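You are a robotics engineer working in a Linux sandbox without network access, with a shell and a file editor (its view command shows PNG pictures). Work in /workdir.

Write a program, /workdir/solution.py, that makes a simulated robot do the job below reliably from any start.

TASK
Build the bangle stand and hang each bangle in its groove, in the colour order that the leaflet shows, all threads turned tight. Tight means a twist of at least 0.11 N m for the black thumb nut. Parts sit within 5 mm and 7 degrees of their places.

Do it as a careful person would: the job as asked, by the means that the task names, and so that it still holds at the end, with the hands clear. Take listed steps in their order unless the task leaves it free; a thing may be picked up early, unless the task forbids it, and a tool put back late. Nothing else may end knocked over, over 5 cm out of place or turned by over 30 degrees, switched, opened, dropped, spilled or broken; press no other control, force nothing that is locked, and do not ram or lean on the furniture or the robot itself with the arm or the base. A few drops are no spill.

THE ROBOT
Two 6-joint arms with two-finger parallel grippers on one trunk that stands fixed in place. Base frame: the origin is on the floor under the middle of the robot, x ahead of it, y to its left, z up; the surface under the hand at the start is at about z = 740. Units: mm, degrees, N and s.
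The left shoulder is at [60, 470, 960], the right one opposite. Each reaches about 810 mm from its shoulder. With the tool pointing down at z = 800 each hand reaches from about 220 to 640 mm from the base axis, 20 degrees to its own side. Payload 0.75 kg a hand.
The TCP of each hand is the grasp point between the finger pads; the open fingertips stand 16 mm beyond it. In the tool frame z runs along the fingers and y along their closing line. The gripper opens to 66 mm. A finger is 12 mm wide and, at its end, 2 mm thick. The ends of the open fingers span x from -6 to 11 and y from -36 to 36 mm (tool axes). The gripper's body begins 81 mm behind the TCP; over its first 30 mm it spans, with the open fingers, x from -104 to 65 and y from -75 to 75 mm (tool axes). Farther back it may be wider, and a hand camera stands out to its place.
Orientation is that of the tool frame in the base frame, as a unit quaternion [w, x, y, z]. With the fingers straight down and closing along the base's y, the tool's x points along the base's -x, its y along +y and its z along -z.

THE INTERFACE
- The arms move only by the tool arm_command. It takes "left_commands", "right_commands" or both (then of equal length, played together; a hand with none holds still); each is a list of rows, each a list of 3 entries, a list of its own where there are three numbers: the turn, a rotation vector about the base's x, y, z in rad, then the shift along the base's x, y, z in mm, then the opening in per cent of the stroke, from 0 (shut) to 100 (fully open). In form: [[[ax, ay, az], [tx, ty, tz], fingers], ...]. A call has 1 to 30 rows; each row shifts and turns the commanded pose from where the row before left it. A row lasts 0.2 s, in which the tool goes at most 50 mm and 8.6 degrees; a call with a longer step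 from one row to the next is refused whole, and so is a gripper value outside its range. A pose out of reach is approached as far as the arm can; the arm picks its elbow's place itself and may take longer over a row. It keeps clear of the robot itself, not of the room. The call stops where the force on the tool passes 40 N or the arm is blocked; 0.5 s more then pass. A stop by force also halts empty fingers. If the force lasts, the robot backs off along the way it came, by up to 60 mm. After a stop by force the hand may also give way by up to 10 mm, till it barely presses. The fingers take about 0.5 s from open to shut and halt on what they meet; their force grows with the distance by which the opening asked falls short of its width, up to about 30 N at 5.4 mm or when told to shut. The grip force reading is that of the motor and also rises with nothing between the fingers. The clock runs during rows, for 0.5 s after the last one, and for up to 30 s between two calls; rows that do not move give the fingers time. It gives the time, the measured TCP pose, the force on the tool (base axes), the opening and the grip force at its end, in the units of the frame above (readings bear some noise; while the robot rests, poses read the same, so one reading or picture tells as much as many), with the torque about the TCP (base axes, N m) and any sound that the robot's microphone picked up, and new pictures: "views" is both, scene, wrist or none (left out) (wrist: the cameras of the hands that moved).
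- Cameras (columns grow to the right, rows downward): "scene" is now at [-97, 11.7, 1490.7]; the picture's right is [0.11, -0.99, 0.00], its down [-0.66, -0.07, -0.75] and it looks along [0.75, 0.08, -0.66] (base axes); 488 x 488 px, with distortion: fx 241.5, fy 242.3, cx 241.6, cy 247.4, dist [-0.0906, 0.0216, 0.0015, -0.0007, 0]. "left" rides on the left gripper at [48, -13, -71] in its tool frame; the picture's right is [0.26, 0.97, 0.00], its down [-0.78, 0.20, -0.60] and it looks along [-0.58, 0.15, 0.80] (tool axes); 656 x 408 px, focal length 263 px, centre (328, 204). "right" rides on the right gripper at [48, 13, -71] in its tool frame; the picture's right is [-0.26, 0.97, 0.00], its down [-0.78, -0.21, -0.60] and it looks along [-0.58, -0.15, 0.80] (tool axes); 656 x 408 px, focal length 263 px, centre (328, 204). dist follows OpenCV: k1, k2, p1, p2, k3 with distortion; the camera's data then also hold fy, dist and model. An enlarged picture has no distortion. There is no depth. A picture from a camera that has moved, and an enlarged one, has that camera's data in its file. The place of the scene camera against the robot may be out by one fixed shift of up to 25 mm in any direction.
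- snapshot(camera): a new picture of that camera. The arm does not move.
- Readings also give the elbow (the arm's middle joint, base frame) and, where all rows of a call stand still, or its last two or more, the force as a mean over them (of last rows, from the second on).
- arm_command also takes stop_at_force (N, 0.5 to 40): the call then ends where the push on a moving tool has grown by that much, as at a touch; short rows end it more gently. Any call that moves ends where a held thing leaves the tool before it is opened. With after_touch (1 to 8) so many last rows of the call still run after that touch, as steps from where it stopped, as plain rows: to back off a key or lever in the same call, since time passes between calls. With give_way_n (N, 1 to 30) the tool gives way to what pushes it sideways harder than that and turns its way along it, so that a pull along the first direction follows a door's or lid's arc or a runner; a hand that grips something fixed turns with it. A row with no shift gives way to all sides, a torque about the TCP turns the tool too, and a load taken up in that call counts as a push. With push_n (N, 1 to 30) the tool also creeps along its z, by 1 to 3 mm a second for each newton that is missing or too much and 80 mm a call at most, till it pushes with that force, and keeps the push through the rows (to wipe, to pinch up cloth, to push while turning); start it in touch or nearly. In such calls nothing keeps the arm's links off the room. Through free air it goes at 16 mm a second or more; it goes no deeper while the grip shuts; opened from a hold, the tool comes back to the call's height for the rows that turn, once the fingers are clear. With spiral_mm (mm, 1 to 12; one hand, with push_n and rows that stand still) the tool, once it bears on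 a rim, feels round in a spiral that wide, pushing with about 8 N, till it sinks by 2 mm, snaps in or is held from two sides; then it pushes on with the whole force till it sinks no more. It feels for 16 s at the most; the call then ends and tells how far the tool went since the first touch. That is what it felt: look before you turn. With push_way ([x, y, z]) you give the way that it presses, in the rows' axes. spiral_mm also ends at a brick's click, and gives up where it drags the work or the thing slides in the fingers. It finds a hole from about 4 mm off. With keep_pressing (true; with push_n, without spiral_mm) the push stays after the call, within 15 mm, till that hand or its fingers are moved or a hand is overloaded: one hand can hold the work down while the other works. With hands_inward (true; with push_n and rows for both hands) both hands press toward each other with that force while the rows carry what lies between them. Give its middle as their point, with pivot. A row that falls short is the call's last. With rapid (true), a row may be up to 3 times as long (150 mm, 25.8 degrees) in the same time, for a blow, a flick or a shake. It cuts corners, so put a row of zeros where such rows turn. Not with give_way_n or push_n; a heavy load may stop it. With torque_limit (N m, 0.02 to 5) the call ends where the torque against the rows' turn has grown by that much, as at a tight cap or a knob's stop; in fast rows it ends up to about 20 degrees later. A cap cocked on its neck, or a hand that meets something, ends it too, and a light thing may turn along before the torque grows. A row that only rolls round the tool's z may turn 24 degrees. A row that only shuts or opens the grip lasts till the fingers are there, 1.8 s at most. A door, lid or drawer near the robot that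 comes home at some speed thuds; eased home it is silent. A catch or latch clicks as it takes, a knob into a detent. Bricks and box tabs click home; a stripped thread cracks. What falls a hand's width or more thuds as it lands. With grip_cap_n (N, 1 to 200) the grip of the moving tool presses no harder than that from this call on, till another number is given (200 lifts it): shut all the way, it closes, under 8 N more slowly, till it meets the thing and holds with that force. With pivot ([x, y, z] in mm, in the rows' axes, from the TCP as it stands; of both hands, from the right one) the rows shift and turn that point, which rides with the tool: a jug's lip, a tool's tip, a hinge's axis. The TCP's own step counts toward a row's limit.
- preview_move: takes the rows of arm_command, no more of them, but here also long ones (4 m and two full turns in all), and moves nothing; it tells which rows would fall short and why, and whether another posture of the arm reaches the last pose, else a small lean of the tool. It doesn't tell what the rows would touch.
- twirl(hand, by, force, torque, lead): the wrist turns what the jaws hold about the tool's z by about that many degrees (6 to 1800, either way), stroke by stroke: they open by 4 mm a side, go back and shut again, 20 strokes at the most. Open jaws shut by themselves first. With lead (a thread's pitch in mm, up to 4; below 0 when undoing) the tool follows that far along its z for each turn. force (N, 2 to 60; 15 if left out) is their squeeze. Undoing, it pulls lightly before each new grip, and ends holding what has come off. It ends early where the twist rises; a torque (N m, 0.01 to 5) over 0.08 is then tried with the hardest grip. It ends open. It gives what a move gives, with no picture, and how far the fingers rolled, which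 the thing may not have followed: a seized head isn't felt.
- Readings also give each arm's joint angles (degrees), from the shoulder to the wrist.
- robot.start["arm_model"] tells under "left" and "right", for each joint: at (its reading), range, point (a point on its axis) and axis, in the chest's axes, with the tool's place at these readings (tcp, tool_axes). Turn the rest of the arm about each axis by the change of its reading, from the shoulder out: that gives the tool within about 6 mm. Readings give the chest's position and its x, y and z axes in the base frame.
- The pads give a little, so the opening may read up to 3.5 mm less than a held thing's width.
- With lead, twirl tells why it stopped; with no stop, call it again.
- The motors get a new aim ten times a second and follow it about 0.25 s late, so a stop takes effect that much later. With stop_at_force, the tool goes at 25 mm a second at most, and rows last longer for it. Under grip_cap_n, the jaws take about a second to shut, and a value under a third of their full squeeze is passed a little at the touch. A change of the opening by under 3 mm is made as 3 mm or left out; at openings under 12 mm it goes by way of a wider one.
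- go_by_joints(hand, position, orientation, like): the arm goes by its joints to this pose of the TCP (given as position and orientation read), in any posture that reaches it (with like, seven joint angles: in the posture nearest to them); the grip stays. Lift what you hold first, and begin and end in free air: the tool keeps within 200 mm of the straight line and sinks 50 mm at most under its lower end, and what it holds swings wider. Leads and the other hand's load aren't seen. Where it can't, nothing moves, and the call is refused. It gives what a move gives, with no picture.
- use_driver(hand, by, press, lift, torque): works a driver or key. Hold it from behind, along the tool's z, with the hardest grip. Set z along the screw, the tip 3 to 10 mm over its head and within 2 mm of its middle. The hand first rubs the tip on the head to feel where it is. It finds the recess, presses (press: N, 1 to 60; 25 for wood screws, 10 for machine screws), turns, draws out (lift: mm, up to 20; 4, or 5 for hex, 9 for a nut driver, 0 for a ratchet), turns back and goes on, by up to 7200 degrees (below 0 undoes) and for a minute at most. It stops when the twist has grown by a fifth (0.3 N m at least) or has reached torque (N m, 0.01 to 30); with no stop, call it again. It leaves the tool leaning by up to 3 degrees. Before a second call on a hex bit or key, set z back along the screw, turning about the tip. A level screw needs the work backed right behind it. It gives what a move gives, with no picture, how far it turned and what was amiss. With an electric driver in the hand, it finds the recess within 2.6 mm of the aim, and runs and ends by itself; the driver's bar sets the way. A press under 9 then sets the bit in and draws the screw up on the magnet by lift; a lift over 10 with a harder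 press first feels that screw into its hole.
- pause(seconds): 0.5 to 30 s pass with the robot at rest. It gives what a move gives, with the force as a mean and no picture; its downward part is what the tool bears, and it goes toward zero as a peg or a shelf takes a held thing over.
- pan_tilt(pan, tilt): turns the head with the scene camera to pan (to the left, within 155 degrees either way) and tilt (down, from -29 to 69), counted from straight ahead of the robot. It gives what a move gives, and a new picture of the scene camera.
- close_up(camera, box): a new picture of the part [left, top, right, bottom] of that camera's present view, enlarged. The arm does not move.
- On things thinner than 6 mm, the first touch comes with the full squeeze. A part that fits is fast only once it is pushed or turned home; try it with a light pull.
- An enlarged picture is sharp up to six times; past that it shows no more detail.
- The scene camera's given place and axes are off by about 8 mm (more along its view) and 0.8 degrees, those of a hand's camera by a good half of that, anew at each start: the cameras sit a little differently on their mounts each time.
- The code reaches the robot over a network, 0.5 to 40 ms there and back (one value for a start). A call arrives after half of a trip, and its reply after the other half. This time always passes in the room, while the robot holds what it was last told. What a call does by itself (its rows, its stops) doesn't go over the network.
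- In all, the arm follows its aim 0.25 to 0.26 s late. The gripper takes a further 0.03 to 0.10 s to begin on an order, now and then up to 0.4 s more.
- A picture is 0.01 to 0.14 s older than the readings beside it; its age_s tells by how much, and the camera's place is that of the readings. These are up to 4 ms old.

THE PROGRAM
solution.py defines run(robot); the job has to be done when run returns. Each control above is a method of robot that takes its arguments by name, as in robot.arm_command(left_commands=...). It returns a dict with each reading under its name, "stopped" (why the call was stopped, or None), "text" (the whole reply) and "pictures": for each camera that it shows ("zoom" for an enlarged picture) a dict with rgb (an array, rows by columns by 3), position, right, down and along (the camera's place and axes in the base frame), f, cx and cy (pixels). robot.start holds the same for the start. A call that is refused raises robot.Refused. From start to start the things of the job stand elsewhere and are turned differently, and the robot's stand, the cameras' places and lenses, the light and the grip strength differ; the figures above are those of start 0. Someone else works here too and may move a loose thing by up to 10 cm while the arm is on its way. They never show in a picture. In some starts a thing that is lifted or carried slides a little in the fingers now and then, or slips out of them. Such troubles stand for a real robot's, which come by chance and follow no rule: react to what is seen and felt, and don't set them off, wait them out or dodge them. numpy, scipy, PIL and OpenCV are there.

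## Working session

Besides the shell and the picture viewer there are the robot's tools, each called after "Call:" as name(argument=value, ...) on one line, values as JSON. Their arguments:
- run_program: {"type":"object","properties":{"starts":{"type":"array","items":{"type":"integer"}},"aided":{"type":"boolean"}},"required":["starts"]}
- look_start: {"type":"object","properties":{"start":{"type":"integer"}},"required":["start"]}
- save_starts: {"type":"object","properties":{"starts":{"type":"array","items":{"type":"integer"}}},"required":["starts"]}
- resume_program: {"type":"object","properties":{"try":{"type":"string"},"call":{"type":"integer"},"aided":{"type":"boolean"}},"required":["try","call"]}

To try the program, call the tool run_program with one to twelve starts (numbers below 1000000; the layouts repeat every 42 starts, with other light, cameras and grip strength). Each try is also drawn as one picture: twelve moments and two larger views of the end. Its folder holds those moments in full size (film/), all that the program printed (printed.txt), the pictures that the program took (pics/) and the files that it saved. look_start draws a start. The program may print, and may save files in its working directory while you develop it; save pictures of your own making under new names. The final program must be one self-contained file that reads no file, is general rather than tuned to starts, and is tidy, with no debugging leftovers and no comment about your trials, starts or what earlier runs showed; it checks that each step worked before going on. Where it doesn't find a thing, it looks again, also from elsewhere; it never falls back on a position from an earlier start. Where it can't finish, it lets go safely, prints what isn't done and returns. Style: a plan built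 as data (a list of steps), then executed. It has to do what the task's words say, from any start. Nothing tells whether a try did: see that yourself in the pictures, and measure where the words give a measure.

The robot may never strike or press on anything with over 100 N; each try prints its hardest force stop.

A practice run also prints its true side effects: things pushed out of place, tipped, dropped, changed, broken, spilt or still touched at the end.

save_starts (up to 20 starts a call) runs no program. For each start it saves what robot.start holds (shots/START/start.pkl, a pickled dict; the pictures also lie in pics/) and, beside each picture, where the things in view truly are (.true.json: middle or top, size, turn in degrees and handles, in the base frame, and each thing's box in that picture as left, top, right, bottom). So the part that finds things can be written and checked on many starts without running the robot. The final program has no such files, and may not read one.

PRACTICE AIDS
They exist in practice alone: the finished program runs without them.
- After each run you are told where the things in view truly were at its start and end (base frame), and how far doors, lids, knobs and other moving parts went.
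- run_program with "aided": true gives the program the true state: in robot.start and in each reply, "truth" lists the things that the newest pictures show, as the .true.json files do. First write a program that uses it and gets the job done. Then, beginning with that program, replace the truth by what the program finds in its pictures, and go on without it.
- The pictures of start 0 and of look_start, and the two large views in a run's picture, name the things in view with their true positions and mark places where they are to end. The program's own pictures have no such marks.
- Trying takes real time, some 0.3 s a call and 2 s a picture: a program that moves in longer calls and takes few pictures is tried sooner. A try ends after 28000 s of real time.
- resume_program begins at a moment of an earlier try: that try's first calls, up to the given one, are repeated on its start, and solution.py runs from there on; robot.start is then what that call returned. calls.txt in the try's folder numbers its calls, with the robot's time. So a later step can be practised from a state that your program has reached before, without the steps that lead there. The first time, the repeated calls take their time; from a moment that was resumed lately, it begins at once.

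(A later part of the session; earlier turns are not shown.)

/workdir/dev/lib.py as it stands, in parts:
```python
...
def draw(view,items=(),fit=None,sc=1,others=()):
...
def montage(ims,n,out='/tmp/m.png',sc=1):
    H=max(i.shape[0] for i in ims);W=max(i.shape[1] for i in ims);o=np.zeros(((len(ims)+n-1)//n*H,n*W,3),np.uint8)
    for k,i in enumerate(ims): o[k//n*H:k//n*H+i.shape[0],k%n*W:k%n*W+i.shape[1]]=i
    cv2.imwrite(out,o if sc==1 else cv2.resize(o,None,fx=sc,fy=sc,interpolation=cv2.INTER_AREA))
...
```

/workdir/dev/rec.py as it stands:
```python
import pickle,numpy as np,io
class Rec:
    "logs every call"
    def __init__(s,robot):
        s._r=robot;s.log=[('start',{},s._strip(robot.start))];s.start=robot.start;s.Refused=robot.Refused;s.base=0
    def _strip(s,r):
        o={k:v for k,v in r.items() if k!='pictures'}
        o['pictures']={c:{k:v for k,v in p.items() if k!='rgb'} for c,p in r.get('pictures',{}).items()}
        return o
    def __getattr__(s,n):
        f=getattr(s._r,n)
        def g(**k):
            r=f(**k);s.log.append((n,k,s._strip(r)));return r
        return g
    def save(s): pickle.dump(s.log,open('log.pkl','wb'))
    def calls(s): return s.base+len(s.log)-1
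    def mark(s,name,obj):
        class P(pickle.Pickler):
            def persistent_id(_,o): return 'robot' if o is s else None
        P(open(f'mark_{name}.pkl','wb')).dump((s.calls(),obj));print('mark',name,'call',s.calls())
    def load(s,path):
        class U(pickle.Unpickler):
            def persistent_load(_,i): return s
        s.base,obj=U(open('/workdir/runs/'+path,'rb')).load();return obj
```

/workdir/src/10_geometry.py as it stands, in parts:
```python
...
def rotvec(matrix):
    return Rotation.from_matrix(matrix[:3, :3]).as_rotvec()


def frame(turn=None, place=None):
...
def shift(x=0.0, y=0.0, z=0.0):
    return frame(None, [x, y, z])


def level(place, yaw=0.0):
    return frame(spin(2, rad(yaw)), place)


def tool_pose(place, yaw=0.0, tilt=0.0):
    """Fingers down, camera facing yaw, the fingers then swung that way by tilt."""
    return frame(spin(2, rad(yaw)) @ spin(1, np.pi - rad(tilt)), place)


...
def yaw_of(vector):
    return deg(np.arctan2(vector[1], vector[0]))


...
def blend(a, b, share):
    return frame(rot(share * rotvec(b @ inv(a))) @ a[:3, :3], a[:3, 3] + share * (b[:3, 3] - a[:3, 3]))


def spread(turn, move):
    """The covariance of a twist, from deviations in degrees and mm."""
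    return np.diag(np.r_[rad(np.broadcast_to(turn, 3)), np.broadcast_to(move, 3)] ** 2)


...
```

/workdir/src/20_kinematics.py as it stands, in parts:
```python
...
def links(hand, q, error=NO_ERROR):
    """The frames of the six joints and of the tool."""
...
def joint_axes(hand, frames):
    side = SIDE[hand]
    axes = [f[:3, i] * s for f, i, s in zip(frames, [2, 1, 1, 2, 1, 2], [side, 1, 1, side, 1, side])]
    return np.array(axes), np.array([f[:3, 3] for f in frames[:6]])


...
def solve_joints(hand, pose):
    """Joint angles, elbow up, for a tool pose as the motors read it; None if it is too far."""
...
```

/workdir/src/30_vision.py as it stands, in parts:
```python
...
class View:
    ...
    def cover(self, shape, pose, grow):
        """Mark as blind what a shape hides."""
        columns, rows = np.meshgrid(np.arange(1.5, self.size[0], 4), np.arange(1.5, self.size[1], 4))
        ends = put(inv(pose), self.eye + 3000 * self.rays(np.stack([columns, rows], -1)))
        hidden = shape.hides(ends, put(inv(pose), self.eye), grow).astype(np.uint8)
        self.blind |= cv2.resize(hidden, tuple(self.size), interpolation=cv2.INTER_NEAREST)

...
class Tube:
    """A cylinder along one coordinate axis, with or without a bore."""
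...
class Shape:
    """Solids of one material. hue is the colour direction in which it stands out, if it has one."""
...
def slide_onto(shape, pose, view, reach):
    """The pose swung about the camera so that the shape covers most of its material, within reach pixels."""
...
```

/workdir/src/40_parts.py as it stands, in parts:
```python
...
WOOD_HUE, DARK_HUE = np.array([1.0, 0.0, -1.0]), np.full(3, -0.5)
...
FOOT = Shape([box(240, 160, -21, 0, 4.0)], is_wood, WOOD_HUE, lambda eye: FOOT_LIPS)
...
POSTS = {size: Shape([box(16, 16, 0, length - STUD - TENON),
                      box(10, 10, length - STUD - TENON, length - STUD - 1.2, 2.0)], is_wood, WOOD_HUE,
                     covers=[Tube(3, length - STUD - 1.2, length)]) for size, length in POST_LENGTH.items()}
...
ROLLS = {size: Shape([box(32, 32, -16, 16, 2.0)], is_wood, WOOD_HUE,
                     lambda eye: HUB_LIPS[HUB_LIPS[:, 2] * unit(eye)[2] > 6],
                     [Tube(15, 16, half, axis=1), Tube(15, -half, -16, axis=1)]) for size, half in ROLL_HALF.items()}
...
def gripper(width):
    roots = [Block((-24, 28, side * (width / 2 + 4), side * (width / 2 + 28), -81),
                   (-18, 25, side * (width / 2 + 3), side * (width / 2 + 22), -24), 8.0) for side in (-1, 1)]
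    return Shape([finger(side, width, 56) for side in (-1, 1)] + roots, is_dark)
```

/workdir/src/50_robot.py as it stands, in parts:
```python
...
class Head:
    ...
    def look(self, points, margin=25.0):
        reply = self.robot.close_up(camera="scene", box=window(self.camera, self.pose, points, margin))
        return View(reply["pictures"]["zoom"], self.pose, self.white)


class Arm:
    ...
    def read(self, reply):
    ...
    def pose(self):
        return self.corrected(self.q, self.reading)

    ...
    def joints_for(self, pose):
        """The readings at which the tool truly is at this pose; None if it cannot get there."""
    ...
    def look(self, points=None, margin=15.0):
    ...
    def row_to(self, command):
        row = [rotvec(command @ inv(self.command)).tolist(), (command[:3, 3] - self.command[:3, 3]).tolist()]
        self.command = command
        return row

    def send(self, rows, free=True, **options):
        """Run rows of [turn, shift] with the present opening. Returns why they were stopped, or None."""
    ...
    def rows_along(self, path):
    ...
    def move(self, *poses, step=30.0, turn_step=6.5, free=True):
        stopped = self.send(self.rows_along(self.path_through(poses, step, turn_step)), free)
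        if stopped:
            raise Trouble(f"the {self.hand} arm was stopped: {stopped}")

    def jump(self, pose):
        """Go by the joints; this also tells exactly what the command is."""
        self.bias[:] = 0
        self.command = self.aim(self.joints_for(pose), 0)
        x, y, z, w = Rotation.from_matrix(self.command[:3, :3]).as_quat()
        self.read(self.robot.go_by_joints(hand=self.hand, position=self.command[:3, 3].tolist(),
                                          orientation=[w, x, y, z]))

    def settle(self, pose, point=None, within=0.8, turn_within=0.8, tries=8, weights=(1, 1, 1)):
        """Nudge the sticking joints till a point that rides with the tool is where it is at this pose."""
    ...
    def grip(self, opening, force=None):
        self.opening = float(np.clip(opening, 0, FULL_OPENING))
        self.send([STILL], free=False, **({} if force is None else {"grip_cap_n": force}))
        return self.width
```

Call:
run_program(starts=[0])

```text
start 0: the program crashed; ended at 93 s after 75 calls; force stops 1, the hardest at 40 N; side effects: bs base is still touched; picture: runs/013_start0/film.png
truly, at the start (base frame, mm): bangle stand foot middle [459.0, 92.0, 752.0], turned -87.0 degrees; price sign middle [526.0, -270.0, 772.0], turned -80.0 degrees; short post middle [528.0, 290.0, 801.0], turned -102.0 degrees; long velvet roll middle [320.0, 355.0, 764.0], turned 91.0 degrees; red bangle middle [426.0, -224.0, 777.0], turned -80.0 degrees; orange bangle middle [321.0, -156.0, 777.0], turned -80.0 degrees; yellow bangle middle [349.0, -322.0, 777.0], turned -80.0 degrees; green bangle middle [433.0, -265.0, 777.0], turned -80.0 degrees; middling post middle [557.0, 423.0, 826.0], turned -102.0 degrees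; long velvet roll middle [410.0, 384.0, 764.0], turned -102.0 degrees; teal bangle middle [335.0, -239.0, 777.0], turned -80.0 degrees; blue bangle middle [412.0, -141.0, 777.0], turned -80.0 degrees; purple bangle middle [440.0, -307.0, 777.0], turned -80.0 degrees; pink bangle middle [328.0, -198.0, 777.0], turned -80.0 degrees; tall post middle [543.0, 356.0, 851.0], turned -102.0 degrees; short velvet roll middle [482.0, 319.0, 764.0], turned -108.0 degrees
truly, at the end (base frame, mm): bangle stand foot middle [448.0, 113.0, 752.0], turned -94.0 degrees; price sign middle [526.0, -270.0, 772.0], turned -80.0 degrees; short post middle [336.0, 129.0, 772.0], turned -25.0 degrees; long velvet roll middle [323.0, 356.0, 764.0], turned 90.0 degrees; red bangle middle [426.0, -224.0, 777.0], turned -80.0 degrees; orange bangle middle [321.0, -156.0, 777.0], turned -80.0 degrees; yellow bangle middle [349.0, -322.0, 777.0], turned -80.0 degrees; green bangle middle [433.0, -265.0, 777.0], turned -80.0 degrees; middling post middle [560.0, 423.0, 826.0], turned -102.0 degrees; long velvet roll middle [413.0, 385.0, 764.0], turned -102.0 degrees; teal bangle middle [335.0, -239.0, 777.0], turned -80.0 degrees; blue bangle middle [412.0, -141.0, 777.0], turned -80.0 degrees; purple bangle middle [440.0, -307.0, 777.0], turned -80.0 degrees; pink bangle middle [328.0, -198.0, 777.0], turned -80.0 degrees; tall post middle [546.0, 356.0, 851.0], turned -102.0 degrees; short velvet roll middle [485.0, 319.0, 764.0], turned -109.0 degrees
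left 9 [ 1.38 -0.12 -0.86 -4.1  -0.36  1.09] [-20.33   8.1   -0.2 ] [-0.02  0.62] [-0.3   0.94 -0.42] [ 0.   -0.02  0.08  0.07 -0.    0.1   0.1   0.03] [-1.09  2.97 -4.29]
    [0.42 0.24 1.48 0.22 0.6  0.51 0.36 0.22 0.2 ]
right 7 [-0.53  0.11 -0.44  1.02  0.6   2.04] [-18.99   5.65  -1.55] [0.25 0.01] [-0.01  1.91  0.74] [-0.01 -0.01  0.08  0.03 -0.    0.49 -0.11 -0.43] [-1.99 -0.45 -2.13]
    [1.13 0.26 1.07 1.02 0.52 0.21 0.5 ]
mark cal call 38
post [515.16 299.28 750.05] [ -0.12   0.22 -12.61]
miss [1.18 0.23 0.8 ] [-1.16  0.59  0.19]
width 15.0 29.8
15.0
b in hand change [-0.26  1.74 -1.1 ] [-3.48  0.22  0.3 ]
   rel goal [2.01 0.19 6.25] [-3.54 -0.07 -0.11]
    0.11688311688311688 31
mark above call 56
False
rel [1.87 3.33 2.4 ] [-3.13  0.13  0.01]
rel [ 3.37  1.65 -1.08] [-3.51 -0.27 -0.11]
[ 0.1 -0.4  5.9] None : [197.1, -293.0, 1168.0]
left joints allow a turn about the tool's z of: [230.0, -110.0]
chest position: [-0.1, -0.0, 959.8]
chest axes: [[1.0, 0.0, 0.0001], [0.0, 1.0, 0.0], [-0.0001, 0.0, 1.0]]
head pan, tilt: [6.1, 41.5]
rel [ 5.4  -0.08 -1.25] [-3.97 -0.69 -0.21]
[-1.6  1.2 14.1] None : [197.1, -293.0, 1168.0]
left joints allow a turn about the tool's z of: [230.0, -110.0]
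chest position: [-0.2, -0.0, 959.8]
chest axes: [[1.0, 0.0, 0.0002], [0.0, 1.0, 0.0], [-0.0002, 0.0, 1.0]]
head pan, tilt: [6.1, 41.5]
c in hand change [-1.49 -0.68  0.82] [-0.05  0.75 -0.07]
   rel goal [ 3.9  -0.7  -0.41] [-4.01  0.05 -0.31]
    0.12751677852348994 35
Traceback (most recent call last):
  File "solution.py", line 6, in run
    try: main(rb)
         ~~~~^^^^
  File "solution.py", line 40, in main
    P=put(b.foot,[-80,100,4]);M=tool_pose(P,0,0);L.grip(0);L.move(shift(z=120)@M,M)
                                                           ~~~~~~^^^^^^^^^^^^^^^^^^
  File "/workdir/src/50_robot.py", line 221, in move
    raise Trouble(f"the {self.hand} arm was stopped: {stopped}")
lib.Trouble: the left arm was stopped: stopped in row 15 (left hand): the force on the tool passed its limit at 40 N (the readings are from after the stop); the commanded pose is now the measured one
```

```bash
cd /workdir/runs/013_start0; python - <<'E'
import cv2,numpy as np
ims=[cv2.imread(n+'.png') for n in 'bc'];a=cv2.imread('a.png')
o=np.vstack(ims);o=cv2.resize(o,None,fx=.8,fy=.8,interpolation=cv2.INTER_AREA);cv2.imwrite('/tmp/m1.png',o)
E
```

```text
(no output)
```

View /tmp/m1.png

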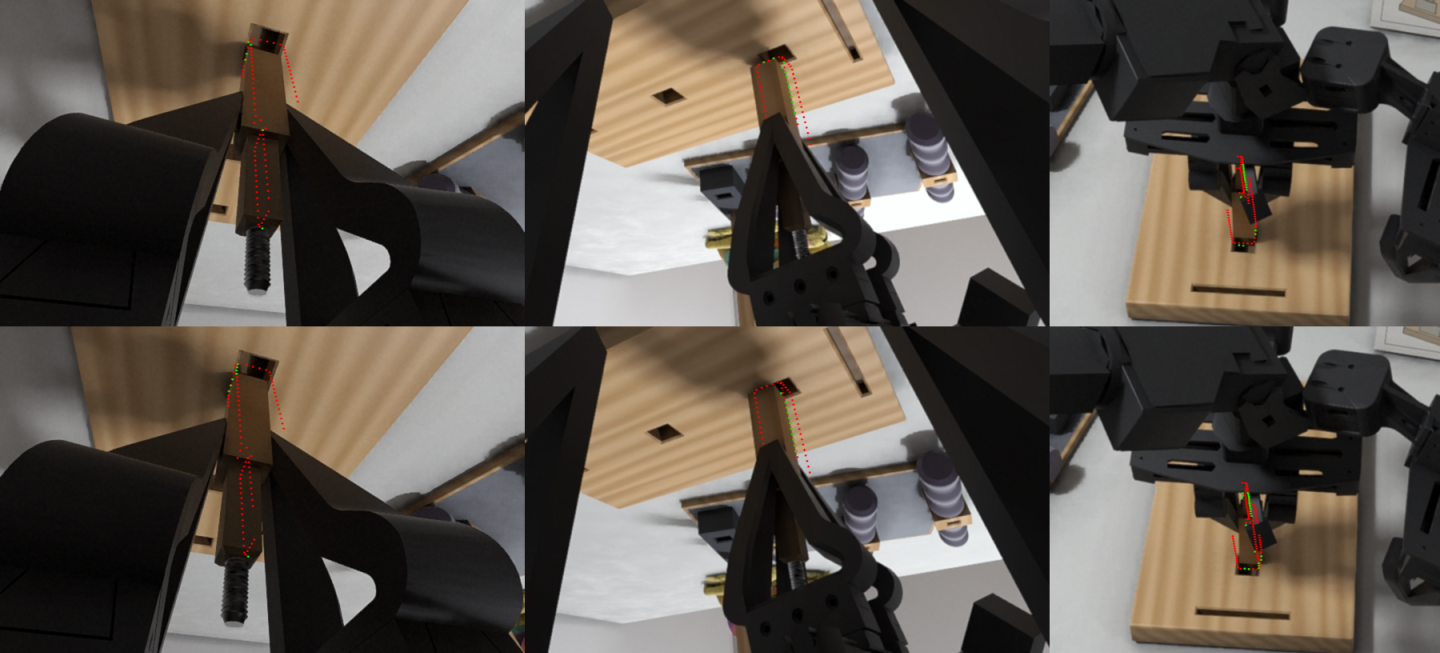

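```bash
cd /workdir; cat > dev/exp.py <<'E'
import sys,pickle; sys.path.insert(0,'/workdir/dev')
from lib import *
from rec import Rec
def runner(main):
    def run(robot):
        rb=Rec(robot)
        try: main(rb)
        finally: rb.save()
    return run
def save(n,v,items=(),fit=None): cv2.imwrite(n+'.png',draw(v,items,fit))
def show(t,T): print(t,T[:3,3],deg(rotvec(T)))
def extra(a): 
    t=a.reply['text'];return ' | '.join(l for l in t.split('\n') if not l.startswith(('t:','left_','right_','chest','head','left joints','right joints')))[:400]
def watch(b,a,n,sh,held,goal,others=(),use=(0,1,2),prior=None):
    o=b.right if a is b.left else b.left
    P=a.pose@held;pts=put(P,sh.corners);vs=[]
    if 0 in use: vs.append(a.look(pts,10))
    if 1 in use: vs.append(o.look(pts,25));vs[-1].cover(gripper(a.width),a.pose,1.5)
    if 2 in use: vs.append(b.head.look(pts));vs[-1].cover(gripper(a.width),a.pose,1.5)
    f=Fit(sh,P,vs,spread(2,2) if prior is None else prior,others=others);cv2.imwrite(n+'.png',np.hstack([draw(v,[(sh,f.pose)],f)[:408] for v in vs]))
    show(n+' in hand change',inv(P)@f.pose);show('   rel goal',inv(goal)@f.pose);print('   ',f.share,f.count)
    pickle.dump((vs,P,a.pose,goal),open(n+'.pkl','wb'));return inv(a.pose)@f.pose
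E
cat > solution.py <<'E'
import sys; sys.path.insert(0,'/workdir/dev')
from exp import *
def main(rb):
    b,held,goal=rb.load('013_start0/mark_above.pkl');L,R=b.left,b.right;sh=POSTS['short'];O=[(FOOT,b.foot)]
    held=watch(b,L,'b',sh,held,goal,O,(0,1));held=watch(b,L,'b',sh,held,goal,O,(0,1));show('held',held)
    # stiffness
    X=[];Y=[]
    def note():
        ax,pt=joint_axes('left',links('left',L.q));p=L.reading[:3,3];F=np.array(L.reply.get('left_mean force',L.force));Mo=np.array(L.reply['left_moment'])
        X.append(solve_joints('left',L.command)-L.q);Y.append(np.cross(ax,p-pt)@F*1e-3+ax@Mo)
    rng=np.random.default_rng(1);M0=shift(z=30)@goal@inv(held)
    for i in range(14): L.move(frame(None,rng.uniform(-12,12,3))@M0@frame(rot(rad(rng.uniform(-3,3,3)))));L.send([STILL]*3,free=False);note()
    X,Y=deg(np.array(X)),np.array(Y)
    for j in range(6): p=np.polyfit(X[:,j],Y[:,j],1);print(j,p,np.std(np.polyval(p,X[:,j])-Y[:,j]),np.ptp(X[:,j]))
    # iterative approach
    T=shift(z=4)@goal@inv(held);q=L.joints_for(T);qa=L.joints_for(shift(z=16)@T);way=np.where(q>qa,1,-1);qa=q-way*np.maximum(np.abs(q-qa),rad(.8));corr=np.zeros(6);L.bias[:]=0
    for i in range(7):
        rows=[L.row_to(L.aim(qa+corr,-way)),STILL,STILL]+[L.row_to(L.aim(qa+(q-qa)*s+corr,way)) for s in(0,.25,.5,.75,1)]
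        L.send(rows,free=False);print(deg(L.q-q),(inv(goal)@L.pose@held)[:3,3]);corr-=.8*(L.q-q)
    L.send([STILL]*5,push_n=10,push_way=[0,0,-1],spiral_mm=5);show('rel',inv(goal)@L.pose@held);print(L.force,extra(L))
    held=watch(b,L,'c',sh,held,goal,O,(0,1))
    L.grip(40);L.move(L.pose@shift(z=-70));R.move(PARK['right']);L.move(PARK['left'])
run=runner(main)
E
```

```text
(no output)
```

Call:
resume_program(try="013_start0", call=56)

```text
start 0: the program crashed; ended at 93 s after 33 calls; force stops 0; side effects: bs post0 is still touched; picture: runs/014_start0/film.png
truly, at the start (base frame, mm): bangle stand foot middle [459.0, 92.0, 752.0], turned -87.0 degrees; price sign middle [526.0, -270.0, 772.0], turned -80.0 degrees; short post middle [528.0, 290.0, 801.0], turned -102.0 degrees; long velvet roll middle [320.0, 355.0, 764.0], turned 91.0 degrees; red bangle middle [426.0, -224.0, 777.0], turned -80.0 degrees; orange bangle middle [321.0, -156.0, 777.0], turned -80.0 degrees; yellow bangle middle [349.0, -322.0, 777.0], turned -80.0 degrees; green bangle middle [433.0, -265.0, 777.0], turned -80.0 degrees; middling post middle [557.0, 423.0, 826.0], turned -102.0 degrees; long velvet roll middle [410.0, 384.0, 764.0], turned -102.0 degrees; teal bangle middle [335.0, -239.0, 777.0], turned -80.0 degrees; blue bangle middle [412.0, -141.0, 777.0], turned -80.0 degrees; purple bangle middle [440.0, -307.0, 777.0], turned -80.0 degrees; pink bangle middle [328.0, -198.0, 777.0], turned -80.0 degrees; tall post middle [543.0, 356.0, 851.0], turned -102.0 degrees; short velvet roll middle [482.0, 319.0, 764.0], turned -108.0 degrees
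truly, at the end (base frame, mm): bangle stand foot middle [459.0, 92.0, 752.0], turned -87.0 degrees; price sign middle [526.0, -270.0, 772.0], turned -80.0 degrees; short post middle [404.0, 93.0, 851.0], turned -85.0 degrees; long velvet roll middle [323.0, 356.0, 764.0], turned 90.0 degrees; red bangle middle [426.0, -224.0, 777.0], turned -80.0 degrees; orange bangle middle [321.0, -156.0, 777.0], turned -80.0 degrees; yellow bangle middle [349.0, -322.0, 777.0], turned -80.0 degrees; green bangle middle [433.0, -265.0, 777.0], turned -80.0 degrees; middling post middle [560.0, 423.0, 826.0], turned -102.0 degrees; long velvet roll middle [413.0, 385.0, 764.0], turned -102.0 degrees; teal bangle middle [335.0, -239.0, 777.0], turned -80.0 degrees; blue bangle middle [412.0, -141.0, 777.0], turned -80.0 degrees; purple bangle middle [440.0, -307.0, 777.0], turned -80.0 degrees; pink bangle middle [328.0, -198.0, 777.0], turned -80.0 degrees; tall post middle [546.0, 356.0, 851.0], turned -102.0 degrees; short velvet roll middle [485.0, 319.0, 764.0], turned -109.0 degrees
b in hand change [ 1.76  0.23 -0.46] [ 0.97 -0.46  0.17]
   rel goal [3.77 0.39 5.78] [-2.57 -0.53  0.07]
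    0.3333333333333333 17
b in hand change [2.57 0.03 0.45] [ 2.2   0.1  -0.42]
   rel goal [6.34 0.44 6.26] [-0.37 -0.43 -0.34]
    1.0 75
held [ 7.72  1.22 53.18] [  -0.43 -170.67   -2.14]
0 [-0.04 -0.  ] 0.23959097043244681 4.419852818686466
1 [0.07 0.15] 0.36972397537837043 9.063143706998103
2 [-0.18 -1.43] 1.026806640288829 14.301104911909558
3 [ 0.   -0.01] 0.06002134958486846 2.2542962636186585
4 [ 0.05 -0.42] 0.7383969005327299 15.40337016783176
5 [-0.01  0.01] 0.02918547193745862 4.785636362936399
Traceback (most recent call last):
  File "/workdir/dev/exp.py", line 7, in run
    try: main(rb)
         ~~~~^^^^
  File "solution.py", line 19, in main
    L.send(rows,free=False);print(deg(L.q-q),(inv(goal)@L.pose@held)[:3,3]);corr-=.8*(L.q-q)
    ~~~~~~^^^^^^^^^^^^^^^^^
  File "/workdir/src/50_robot.py", line 185, in send
    self.read(self.robot.arm_command(**{self.hand + "_commands": commands}, **options))
              ~~~~~~~~~~~~~~~~~~~~~~^^^^^^^^^^^^^^^^^^^^^^^^^^^^^^^^^^^^^^^^^^^^^^^^^^
  File "/workdir/dev/rec.py", line 13, in g
    r=f(**k);s.log.append((n,k,s._strip(r)));return r
Refused: row 1 steps farther than a row can; nothing moved
```

```bash
cd /workdir; cat > /tmp/a.py <<'E'
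import sys,pickle; sys.path.insert(0,'/workdir/dev')
from lib import *
Lg=pickle.load(open('runs/014_start0/log.pkl','rb'))
for n,k,r in Lg[:22]:
    if 'left_position' in r: print(n,np.array(r['left_position']),np.array(r['left_joint angles']),np.array(r['left_contact_force']),[np.sum([c[i] for c in k.get('left_commands',[[0,0]])],0) for i in (0,1)],r['stopped'])
vs,P,T,goal=pickle.load(open('runs/014_start0/b.pkl','rb'));foot=goal@shift(x=64)
montage([draw(v,[(FOOT,foot),(POSTS['short'],P)]) for v in vs],2,'/tmp/m1.png')
E
python /tmp/a.py
```

```text
start [403.1  96.5 819.1] [49.7 37.8  0.  80.7 -6.6 58.1 57.6] [ 0.3 -0.1  1.5] [np.int64(0), np.int64(0)] None
arm_command [398.1 102.6 834.9] [49.4 33.5  0.  85.3 -6.1 55.5 57.6] [ 2.4 -2.2 -1.5] [array([-0.06, -0.03,  0.  ]), array([-2.58,  7.93, 25.88])] None
arm_command [397.5 103.2 834.5] [49.4 33.5  0.  85.4 -6.  55.5 57.6] [ 2.5 -4.1 -2.1] [array([0., 0., 0.]), array([0., 0., 0.])] None
arm_command [400.7 100.4 843.8] [49.4 34.6  0.  81.3 -5.9 60.5 57. ] [-2.5  2.9  0.4] [array([ 0.1 ,  0.07, -0.02]), array([  2.82, -15.92,   3.33])] None
arm_command [400.7 100.3 843.9] [49.4 34.6  0.  81.2 -5.9 60.6 57. ] [-2.3  3.3  0. ] [array([0., 0., 0.]), array([0., 0., 0.])] None
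arm_command [394.9 105.5 838.5] [50.4 32.8  0.  85.9 -8.9 56.2 61.1] [ 2.7 -3.3  0. ] [array([-0.01, -0.06,  0.03]), array([-6.49,  6.54,  2.52])] None
arm_command [394.3 106.2 837.9] [50.4 32.6  0.  86.5 -9.1 55.6 61.5] [ 2.3 -3.7 -1. ] [array([0., 0., 0.]), array([0., 0., 0.])] None
arm_command [387.8  98.2 848.6] [51.2 32.9  0.  83.3 -7.4 60.3 58.3] [-2.2  3.3  0.5] [array([ 0.04,  0.07, -0.08]), array([ -7.84, -15.81,   4.22])] None
arm_command [387.6  98.1 849. ] [51.2 33.   0.  83.2 -7.3 60.5 58.3] [-2.   3.3 -0.1] [array([0., 0., 0.]), array([0., 0., 0.])] None
arm_command [407.7 106.9 845.4] [49.2 34.5  0.  81.4 -8.6 60.7 56. ] [-2.3  4.  -0.7] [array([ 0.02, -0.02, -0.01]), array([23.24,  9.59, -4.42])] None
arm_command [408.4 106.2 845.4] [49.2 34.6  0.  81.1 -8.7 60.7 55.9] [-1.6  3.3 -0.9] [array([0., 0., 0.]), array([0., 0., 0.])] None
arm_command [401.1  93.2 846.8] [49.9 35.3  0.  79.4 -6.  61.6 54.9] [-2.4  2.6 -0.7] [array([-0.06,  0.05, -0.03]), array([-17.34, -24.22,   2.67])] None
arm_command [400.9  92.1 846.9] [49.9 35.3  0.  79.4 -5.8 61.3 54.7] [-0.5  0.8 -0.9] [array([0., 0., 0.]), array([0., 0., 0.])] None
arm_command [401.   92.1 846.8] [49.9 35.3  0.  79.4 -5.8 61.3 54.7] [-0.2  0.8  0.4] [array([0.07, 0.01, 0.02]), array([-14.48,   5.24,  -3.15])] None
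arm_command [401.   92.1 846.8] [49.9 35.3  0.  79.4 -5.8 61.3 54.7] [-0.2  0.1  0.1] [array([0., 0., 0.]), array([0., 0., 0.])] None
arm_command [408.7  84.  852.9] [49.4 35.5  0.  77.8 -4.5 60.5 53.4] [-3.2  3.3 -0.8] [array([-0.05, -0.01,  0.  ]), array([12.6 , -6.73,  9.16])] None
arm_command [408.9  83.5 853. ] [49.3 35.5  0.  77.8 -4.2 60.4 53.1] [-2.8  3.2 -2. ] [array([0., 0., 0.]), array([0., 0., 0.])] None
arm_command [403.5  98.5 851.6] [49.5 32.3  0.  84.1 -6.8 56.2 55.9] [ 2.5 -3.3 -0.9] [array([ 0.  , -0.04,  0.01]), array([-13.13,  14.87,   3.67])] None
```

View /tmp/m1.png

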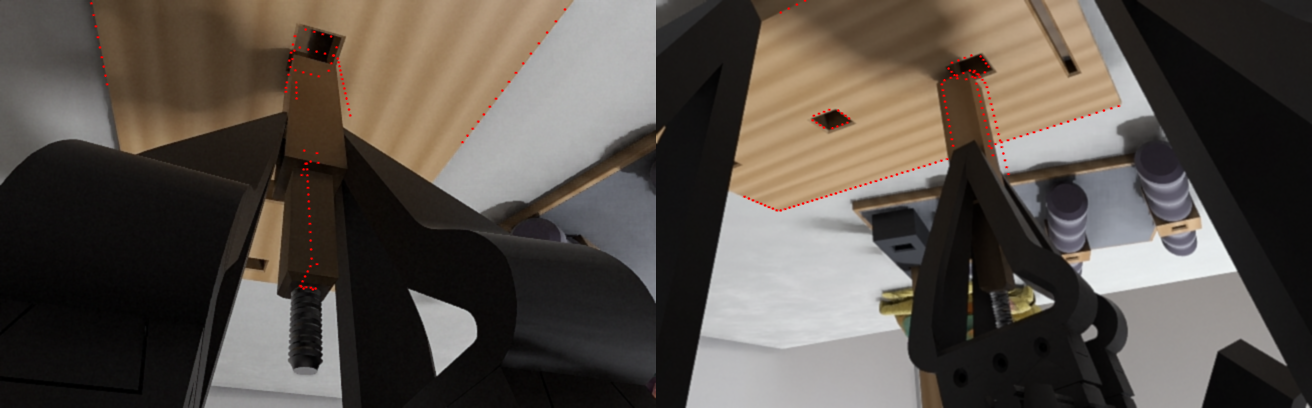

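```bash
cd /workdir; python - <<'E'
s=open('solution.py').read()
s=s.replace("    held=watch(b,L,'b',sh,held,goal,O,(0,1));held=","    R.move(tool_pose(goal[:3,3]+[-20,-210,110],80,22))\n    held=watch(b,L,'b',sh,held,goal,O,(0,1));held=")
open('solution.py','w').write(s)
E
```

```text
(no output)
```

Call:
resume_program(try="013_start0", call=56)

```text
start 0: the program ran to its end; ended at 124 s after 47 calls; force stops 0; side effects: none; picture: runs/015_start0/film.png
truly, at the start (base frame, mm): bangle stand foot middle [459.0, 92.0, 752.0], turned -87.0 degrees; price sign middle [526.0, -270.0, 772.0], turned -80.0 degrees; short post middle [528.0, 290.0, 801.0], turned -102.0 degrees; long velvet roll middle [320.0, 355.0, 764.0], turned 91.0 degrees; red bangle middle [426.0, -224.0, 777.0], turned -80.0 degrees; orange bangle middle [321.0, -156.0, 777.0], turned -80.0 degrees; yellow bangle middle [349.0, -322.0, 777.0], turned -80.0 degrees; green bangle middle [433.0, -265.0, 777.0], turned -80.0 degrees; middling post middle [557.0, 423.0, 826.0], turned -102.0 degrees; long velvet roll middle [410.0, 384.0, 764.0], turned -102.0 degrees; teal bangle middle [335.0, -239.0, 777.0], turned -80.0 degrees; blue bangle middle [412.0, -141.0, 777.0], turned -80.0 degrees; purple bangle middle [440.0, -307.0, 777.0], turned -80.0 degrees; pink bangle middle [328.0, -198.0, 777.0], turned -80.0 degrees; tall post middle [543.0, 356.0, 851.0], turned -102.0 degrees; short velvet roll middle [482.0, 319.0, 764.0], turned -108.0 degrees
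truly, at the end (base frame, mm): bangle stand foot middle [459.0, 92.0, 752.0], turned -87.0 degrees; price sign middle [526.0, -270.0, 772.0], turned -80.0 degrees; short post middle [394.0, 88.0, 797.0], turned -87.0 degrees; long velvet roll middle [323.0, 356.0, 764.0], turned 90.0 degrees; red bangle middle [426.0, -224.0, 777.0], turned -80.0 degrees; orange bangle middle [321.0, -156.0, 777.0], turned -80.0 degrees; yellow bangle middle [349.0, -322.0, 777.0], turned -80.0 degrees; green bangle middle [433.0, -265.0, 777.0], turned -80.0 degrees; middling post middle [560.0, 423.0, 826.0], turned -102.0 degrees; long velvet roll middle [413.0, 385.0, 764.0], turned -102.0 degrees; teal bangle middle [335.0, -239.0, 777.0], turned -80.0 degrees; blue bangle middle [412.0, -141.0, 777.0], turned -80.0 degrees; purple bangle middle [440.0, -307.0, 777.0], turned -80.0 degrees; pink bangle middle [328.0, -198.0, 777.0], turned -80.0 degrees; tall post middle [546.0, 356.0, 851.0], turned -102.0 degrees; short velvet roll middle [485.0, 319.0, 764.0], turned -109.0 degrees
b in hand change [ 4.34  0.27 -0.13] [ 3.12 -0.46 -0.31]
   rel goal [6.35 0.45 6.11] [-0.43 -0.54 -0.41]
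    1.0 68
b in hand change [0.06 0.08 0.27] [ 0.44 -0.25 -0.02]
   rel goal [6.41 0.53 6.38] [ 0.01 -0.8  -0.43]
    1.0 71
held [ 7.63  1.31 53.06] [  -0.26 -171.04   -1.59]
0 [-0.43 -0.02] 0.09752665971713563 0.6630769712983131
1 [0.15 0.49] 0.30619853607992564 2.0702570581067463
2 [-1.89 -0.9 ] 0.44121632094347596 1.9260642641824732
3 [0.11 0.02] 0.0630519134698768 0.7011472544006816
4 [1.   0.18] 0.7004749527188392 1.0529079016052045
5 [-0.1   0.02] 0.030801970677985322 0.9317765932410021
[-0.04 -0.39 -0.08  0.1   0.19 -0.31] [ 0.46 -1.    7.85]
[-0.24  0.01  0.02  0.2  -0.21 -0.11] [1.28 0.32 3.37]
[ 0.26  0.01  0.32 -0.1  -0.01  0.19] [-2.02  0.4   3.08]
[-0.24 -0.19  0.12  0.1  -0.21 -0.31] [1.57 0.34 5.5 ]
[ 0.16  0.01  0.22 -0.1   0.29  0.19] [-1.9   1.75  2.67]
[ 0.06  0.11 -0.48 -0.3   0.29  0.19] [ 1.62 -1.37  5.52]
[-0.04  0.01  0.22  0.1  -0.21 -0.11] [-0.87  0.6   2.58]
rel [  0.44   1.38 -18.87] [-0.51 -0.33 -0.08]
[-1.2  1.5  3.3] the left tool went since the first touch: [-0.4, 0.6, -16.1] | stopped in row 5 (left hand): it sank and bears again, or is held from two sides; the commanded pose is now the measured one
c in hand change [-1.09 -0.93 -1.14] [1.03 0.01 0.18]
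   rel goal [ -0.65   0.44 -20.01] [ 0.52 -0.31  0.11]
    0.0 28
```

```bash
cd /workdir; cat > solution.py <<'E'
import sys; sys.path.insert(0,'/workdir/dev')
from exp import *
def main(rb):
    b=rb.load('013_start0/mark_cal.pkl');L,R=b.left,b.right
    T=tool_pose([400,100,850],-45,15);L.move(T)
    for amp,tail in((.8,0),(1.5,0),(1.5,2)):
        q=L.joints_for(T);qa=L.joints_for(shift(z=16)@T);way=np.where(q>qa,1,-1);qa=q-way*np.maximum(np.abs(q-qa),rad(amp));corr=np.zeros(6);L.bias[:]=0;print(amp,tail)
        for i in range(6):
            rows=L.rows_along([L.q,qa+corr])+[STILL,STILL]+[L.row_to(L.aim(qa+corr,way)),L.row_to(L.aim(q+corr,way))]+[STILL]*tail
            L.send(rows,free=False);print(deg(L.q-q),L.pose[:3,3]-T[:3,3]);corr-=(L.q-q)/(i+1)
    def foot():
        v=b.head.look(put(b.foot,FOOT.corners),120);c=None
        for a in(L,R): v.cover(gripper(a.width),a.pose,2)
        f=Fit(FOOT,slide_onto(FOOT,b.foot,v,5),[v],ON_TABLE,reaches=(30,20,10,5,3));b.foot=f.pose;print('   foot',f.pose[:3,3],yaw_of(f.pose[:3,0]),f.share)
    for site,gap,tilt,D in((-96,60,0,level([0,0,0],25)),(-96,60,30,level([-20,0,0],-30)),(112,30,25,level([0,0,0],-25))):
        G=tool_pose([site,0,-7],-90,tilt)@shift(-2.7,0,-16);L.grip(gap);L.move(shift(z=60)@b.foot@G,shift(z=18)@b.foot@G);L.settle(shift(z=14)@b.foot@G,within=1.5,turn_within=2)
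        L.move(b.foot@G,step=5,free=False);show('miss',inv(G)@inv(b.foot)@L.pose);print(L.force,'width',L.grip(0));held=inv(L.pose)@b.foot
        goal=b.foot@D;print('goal',goal[:3,3],yaw_of(goal[:3,0]))
        for s in(.5,1):
            L.move(blend(b.foot,goal,s)@inv(held),step=8,turn_step=3,free=False);P=L.pose@held;print(P[:3,3],yaw_of(P[:3,0]),L.force,L.reply['left_moment'],L.width)
        L.send([L.row_to(L.aim(L.q,0))],free=False);L.grip(gap);L.move(shift(z=60)@L.pose);L.move(PARK['left']);b.foot=level(np.r_[P[:2,3],764],yaw_of(P[:3,0]));foot()
run=runner(main)
E
```

```text
(no output)
```

Call:
resume_program(try="013_start0", call=38)

```text
start 0: the program crashed; ended at 118 s after 49 calls; force stops 0; side effects: none; picture: runs/016_start0/film.png
truly, at the start (base frame, mm): bangle stand foot middle [459.0, 92.0, 752.0], turned -87.0 degrees; price sign middle [526.0, -270.0, 772.0], turned -80.0 degrees; short post middle [528.0, 290.0, 801.0], turned -102.0 degrees; long velvet roll middle [320.0, 355.0, 764.0], turned 91.0 degrees; red bangle middle [426.0, -224.0, 777.0], turned -80.0 degrees; orange bangle middle [321.0, -156.0, 777.0], turned -80.0 degrees; yellow bangle middle [349.0, -322.0, 777.0], turned -80.0 degrees; green bangle middle [433.0, -265.0, 777.0], turned -80.0 degrees; middling post middle [557.0, 423.0, 826.0], turned -102.0 degrees; long velvet roll middle [410.0, 384.0, 764.0], turned -102.0 degrees; teal bangle middle [335.0, -239.0, 777.0], turned -80.0 degrees; blue bangle middle [412.0, -141.0, 777.0], turned -80.0 degrees; purple bangle middle [440.0, -307.0, 777.0], turned -80.0 degrees; pink bangle middle [328.0, -198.0, 777.0], turned -80.0 degrees; tall post middle [543.0, 356.0, 851.0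], turned -102.0 degrees; short velvet roll middle [482.0, 319.0, 764.0], turned -108.0 degrees
truly, at the end (base frame, mm): bangle stand foot middle [455.0, 88.0, 752.0], turned -96.0 degrees; price sign middle [526.0, -270.0, 772.0], turned -80.0 degrees; short post middle [528.0, 290.0, 801.0], turned -102.0 degrees; long velvet roll middle [320.0, 355.0, 764.0], turned 91.0 degrees; red bangle middle [426.0, -224.0, 777.0], turned -80.0 degrees; orange bangle middle [321.0, -156.0, 777.0], turned -80.0 degrees; yellow bangle middle [349.0, -322.0, 777.0], turned -80.0 degrees; green bangle middle [433.0, -265.0, 777.0], turned -80.0 degrees; middling post middle [557.0, 423.0, 826.0], turned -102.0 degrees; long velvet roll middle [410.0, 384.0, 764.0], turned -102.0 degrees; teal bangle middle [335.0, -239.0, 777.0], turned -80.0 degrees; blue bangle middle [412.0, -141.0, 777.0], turned -80.0 degrees; purple bangle middle [440.0, -307.0, 777.0], turned -80.0 degrees; pink bangle middle [328.0, -198.0, 777.0], turned -80.0 degrees; tall post middle [543.0, 356.0, 851.0], turned -102.0 degrees; short velvet roll middle [482.0, 319.0, 764.0], turned -108.0 degrees
1  0.02 -0.14]
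1.5 0
[-0.03 -0.22 -0.47  0.18  0.42 -0.06] [ 1.17 -1.04  3.64]
[-0.23  0.28 -0.27 -0.22 -0.08 -0.16] [ 2.65  1.24 -1.57]
[-0.03 -0.12  0.73  0.08 -0.88 -0.16] [-1.09  0.48 -2.23]
[ 0.07 -0.12  0.03  0.18  0.02  0.14] [-0.84 -1.21  1.09]
[-0.23 -0.02 -0.47  0.28  0.52 -0.36] [1.36 0.1  2.16]
[-0.13 -0.22  0.43 -0.02 -0.08 -0.06] [0.04 2.35 0.22]
1.5 2
[-0.13 -0.22 -0.37 -0.12  0.22 -0.06] [ 2.54 -0.21  3.78]
[ 0.07 -0.02  0.13  0.08  0.12  0.14] [-1.29 -0.31 -0.71]
[ 0.07 -0.22  0.53  0.08 -0.48  0.24] [-1.55 -0.08 -0.4 ]
[-0.13 -0.02  0.33  0.18 -0.48 -0.36] [ 0.66  0.91 -1.1 ]
[-0.13 -0.22  0.63  0.18 -0.28 -0.16] [-0.84  2.58 -1.72]
[ 0.17  0.18 -0.17 -0.32 -0.08  0.44] [-0.2  -1.09 -0.84]
miss [ 1.05 -0.33  1.12] [ 0.06 -0.01 -0.07]
[-2.5  1.9  0.5] width 46.8
goal [444.44 100.26 764.  ] 27.811433702947298
[445.23 100.84 763.24] 13.724156163785317 [-2.2  4.2  2. ] [-0.01, -0.35, -0.53] 47.4
[444.04  98.97 763.28] 26.29167020044366 [-2.6  3.1  3.2] [0.23, -0.27, -0.65] 48.0
   foot [446.6   94.99 763.96] 20.835889092604376 1.0
miss [-3.02  1.74 -2.32] [-0.06 -0.16  0.12]
[-2.2  2.1  6.3] width 46.5
goal [427.91  87.88 763.97] -9.16406621977748
[445.2   95.13 764.11] 7.293645122254671 [ 3.1 -2.2 -3.3] [0.06, -0.12, 0.46] 46.8
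[438.5   94.43 764.15] -7.310764922563032 [ 1.9 -0.2 -4.1] [-0.02, -0.12, 0.58] 47.1
   foot [440.18  96.48 764.58] -5.983209989781727 0.8523809523809524
Traceback (most recent call last):
  File "/workdir/dev/exp.py", line 7, in run
    try: main(rb)
         ~~~~^^^^
  File "solution.py", line 16, in main
    G=tool_pose([site,0,-7],-90,tilt)@shift(-2.7,0,-16);L.grip(gap);L.move(shift(z=60)@b.foot@G,shift(z=18)@b.foot@G);L.settle(shift(z=14)@b.foot@G,within=1.5,turn_within=2)
                                                                    ~~~~~~^^^^^^^^^^^^^^^^^^^^^^^^^^^^^^^^^^^^^^^^^^^
  File "/workdir/src/50_robot.py", line 219, in move
    stopped = self.send(self.rows_along(self.path_through(poses, step, turn_step)), free)
                                        ~~~~~~~~~~~~~~~~~^^^^^^^^^^^^^^^^^^^^^^^^
  File "/workdir/src/50_robot.py", line 202, in path_through
    raise Trouble(f"the {self.hand} arm cannot reach {pose[:3, 3].round()}")
lib.Trouble: the left arm cannot reach [552.  89. 833.]
```

```bash
cd /workdir; tail -2 runs/015_start0/calls.txt; cat >> src/40_parts.py <<'E'


# A nut's frame: the middle of its knurled head, z away from its collar.
NUT = Shape([Tube(10.8, -5, 5, step=1.5), Tube(7.5, -9, -5, step=1.5)], is_dark, DARK_HUE)
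E
cat >> dev/exp.py <<'E'
def resync(rb,b):
    for a in(b.left,b.right): a.read(rb.start);a.jump(a.pose)
def pick(a,T,opening,force=200,back=40):
    a.grip(opening);a.move(T@shift(z=-back),T@shift(z=-10));a.settle(T@shift(z=-10),within=1.2,turn_within=1.5);a.move(T,step=5);a.settle(T,within=1.5,turn_within=1.5,tries=3);show('miss',inv(T)@a.pose)
    print('width',a.grip(0,force),a.reply[a.hand+'_gripper_force'])
E
cat > solution.py <<'E'
import sys; sys.path.insert(0,'/workdir/dev')
from exp import *
def main(rb):
    b=rb.load('013_start0/mark_cal.pkl');L,R=b.left,b.right;resync(rb,b);rb.base=103;off=b.foot[:3,3]-[459,92,764]
    post=b.foot@shift(-64,0,-18);O=[(FOOT,b.foot),(POSTS['short'],post)]
    sh=ROLLS['long'];pose=level(np.array([413,385,764])+off,-12)
    G=tool_pose([0,0,0],-90,15)@shift(-2.7,0,-9)
    L.move(shift(z=90)@pose@G);v=L.look(put(pose,sh.solids[0].corners),25)
    f=Fit(sh,pose,[v],spread([.5,.5,3],[4,4,.3]),reaches=(30,16,8,4,3));save('a',v,[(sh,f.pose)],f);pose=f.pose;show('roll',pose)
    pick(L,pose@G,54);held=inv(L.pose)@pose
    goal=post@shift(z=58+16);L.move(shift(z=140)@L.pose,shift(z=70)@goal@inv(held),shift(z=50)@goal@inv(held))
    R.move(tool_pose(goal[:3,3]+[-60,-210,100],65,30))
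    held=watch(b,L,'b',sh,held,goal,O,(0,1))
    print(L.settle(shift(z=46)@goal@inv(held),goal[:3,3]+[0,0,30],within=1.2,turn_within=1.2,weights=(1,1,.3)));show('rel',inv(goal)@L.pose@held)
    for z in(36,26,16,6,-4):
        L.move(shift(z=z)@goal@inv(held),step=4,free=False);show('rel',inv(goal)@L.pose@held);print('  ',L.force)
    watch(b,L,'c',sh,held,goal,O,(0,1))
    L.send([L.row_to(L.aim(L.q,0))],free=False);L.grip(54);L.move(L.pose@shift(z=-70),PARK['left'])
    O.append((sh,goal));rb.mark('roll',(b,O))
    sh=NUT;pose=level(np.array([509,-208,757])+off)
    G=tool_pose([0,0,0],75,28)@shift(-2.7,0,-12)
    R.move(shift(z=90)@pose@G,shift(z=50)@pose@G);v=R.look(put(pose,sh.corners),20)
    f=Fit(sh,pose,[v],spread([.5,.5,.01],[4,4,.3]),reaches=(30,16,8,4,3));save('d',v,[(sh,f.pose)],f);pose=level(f.pose[:3,3]);show('nut',f.pose);print(f.share)
    G=tool_pose([0,0,0],15,28)@shift(-2.7,0,-12);R.move(shift(z=50)@pose@G)
    pick(R,pose@G,34);held=inv(R.pose)@pose
    goal=post@level([0,0,102+9],45);R.move(shift(z=140)@R.pose,shift(z=30)@goal@inv(held),shift(z=6)@goal@inv(held))
    L.move(tool_pose(goal[:3,3]+[-100,170,60],-60,35))
    held=watch(b,R,'e',sh,held,goal,O,(0,1));rb.mark('nut',(b,O,held,goal))
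run=runner(main)
E
```

```text
102 120.9 s arm_command
103 124.2 s arm_command
```

Call:
resume_program(try="015_start0", call=103)

```text
start 0: the program crashed; ended at 158 s after 28 calls; force stops 0; side effects: none; picture: runs/017_start0/film.png
truly, at the start (base frame, mm): bangle stand foot middle [459.0, 92.0, 752.0], turned -87.0 degrees; price sign middle [526.0, -270.0, 772.0], turned -80.0 degrees; short post middle [528.0, 290.0, 801.0], turned -102.0 degrees; long velvet roll middle [320.0, 355.0, 764.0], turned 91.0 degrees; red bangle middle [426.0, -224.0, 777.0], turned -80.0 degrees; orange bangle middle [321.0, -156.0, 777.0], turned -80.0 degrees; yellow bangle middle [349.0, -322.0, 777.0], turned -80.0 degrees; green bangle middle [433.0, -265.0, 777.0], turned -80.0 degrees; middling post middle [557.0, 423.0, 826.0], turned -102.0 degrees; long velvet roll middle [410.0, 384.0, 764.0], turned -102.0 degrees; teal bangle middle [335.0, -239.0, 777.0], turned -80.0 degrees; blue bangle middle [412.0, -141.0, 777.0], turned -80.0 degrees; purple bangle middle [440.0, -307.0, 777.0], turned -80.0 degrees; pink bangle middle [328.0, -198.0, 777.0], turned -80.0 degrees; tall post middle [543.0, 356.0, 851.0], turned -102.0 degrees; short velvet roll middle [482.0, 319.0, 764.0], turned -108.0 degrees
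truly, at the end (base frame, mm): bangle stand foot middle [459.0, 92.0, 752.0], turned -87.0 degrees; short post middle [394.0, 88.0, 797.0], turned -87.0 degrees; long velvet roll middle [323.0, 356.0, 764.0], turned 90.0 degrees; red bangle middle [426.0, -224.0, 777.0], turned -80.0 degrees; orange bangle middle [321.0, -156.0, 777.0], turned -80.0 degrees; yellow bangle middle [349.0, -322.0, 777.0], turned -80.0 degrees; green bangle middle [433.0, -265.0, 777.0], turned -80.0 degrees; middling post middle [560.0, 423.0, 826.0], turned -102.0 degrees; long velvet roll middle [394.0, 88.0, 820.0], turned -87.0 degrees; teal bangle middle [335.0, -239.0, 777.0], turned -80.0 degrees; blue bangle middle [412.0, -141.0, 777.0], turned -80.0 degrees; purple bangle middle [440.0, -307.0, 777.0], turned -80.0 degrees; pink bangle middle [328.0, -198.0, 777.0], turned -80.0 degrees; tall post middle [546.0, 356.0, 851.0], turned -102.0 degrees; short velvet roll middle [485.0, 319.0, 764.0], turned -109.0 degrees; white bangle middle [342.0, -281.0, 777.0], turned -80.0 degrees
roll [398.94 394.3  763.85] [  0.34  -0.02 -12.24]
miss [-0.07 -1.33  0.41] [ 0.11 -0.01  0.03]
width 31.2 30.3
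b in hand change [-1.55 -0.67 -2.41] [-0.5   0.16 -0.5 ]
   rel goal [-0.2   2.17 49.35] [-0.65 -0.1  -0.8 ]
    0.8181818181818182 95
True
rel [ 1.01 -0.08 46.18] [-0.53  0.44 -0.18]
rel [-0.99 -2.01 36.71] [-0.49 -0.18  0.27]
   [1.1 0.3 0.8]
rel [-0.63 -2.32 26.97] [-0.43 -0.19  0.13]
   [-0.3 -0.1  2.3]
rel [ 0.87 -4.59 25.9 ] [-1.25 -0.7   0.  ]
   [-1.2  2.1 10.7]
rel [-0.28 -2.45  8.54] [-0.78 -0.43  0.16]
   [-0.7  0.8  4.4]
rel [ 0.01 -3.29  1.19] [-0.8  -0.43  0.08]
   [-2.1  0.6  5.4]
c in hand change [-0.1  -0.92  2.26] [ 3.77 -0.24  0.07]
   rel goal [-0.1  -4.18  3.46] [ 2.97 -0.66  0.17]
    0.8787878787878788 80
Traceback (most recent call last):
  File "/workdir/dev/exp.py", line 7, in run
    try: main(rb)
         ~~~~^^^^
  File "solution.py", line 19, in main
    O.append((sh,goal));rb.mark('roll',(b,O))
                        ~~~~~~~^^^^^^^^^^^^^^
  File "/workdir/dev/rec.py", line 20, in mark
    P(open(f'mark_{name}.pkl','wb')).dump((s.calls(),obj));print('mark',name,'call',s.calls())
    ~~~~~~~~~~~~~~~~~~~~~~~~~~~~~~~~~~~~~^^^^^^^^^^^^^^^^^
_pickle.PicklingError: Can't pickle <function <lambda> at 0x7f2ffe25df80>: attribute lookup <lambda> on lib failed
```

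```bash
cd /workdir; python - <<'E'
s=open('dev/rec.py').read()
s=s.replace("            def persistent_id(_,o): return 'robot' if o is s else None","            def persistent_id(_,o): return 'robot' if o is s else names.get(id(o))")
s=s.replace("    def mark(s,name,obj):\n","    def mark(s,name,obj):\n        names={id(o):n for n,o in statics().items()}\n")
s=s.replace("def persistent_load(_,i): return s","def persistent_load(_,i): return s if i=='robot' else statics()[i]")
s=s.replace("class Rec:",'''def statics():
    import lib
    out={}
    def walk(n,o,d):
        if type(o).__name__ in('Shape','Kind'):
            out[n]=o
            if type(o).__name__=='Kind': walk(n+'.shape',o.shape,d)
        elif isinstance(o,dict) and d<2:
            for k,v in o.items(): walk(f'{n}[{k}]',v,d+1)
    for n,o in vars(lib).items():
        if n.isupper(): walk(n,o,0)
    return out
class Rec:''')
open('dev/rec.py','w').write(s)
s=open('solution.py').read()
i=s.index("    sh=ROLLS['long'];pose");j=s.index("    O.append((sh,goal))")
s=s[:i]+"    sh=ROLLS['long'];goal=post@shift(z=58+16)\n"+s[j:]
s=s.replace("rb.base=103","rb.base=131")
open('solution.py','w').write(s)
E
```

```text
(no output)
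```

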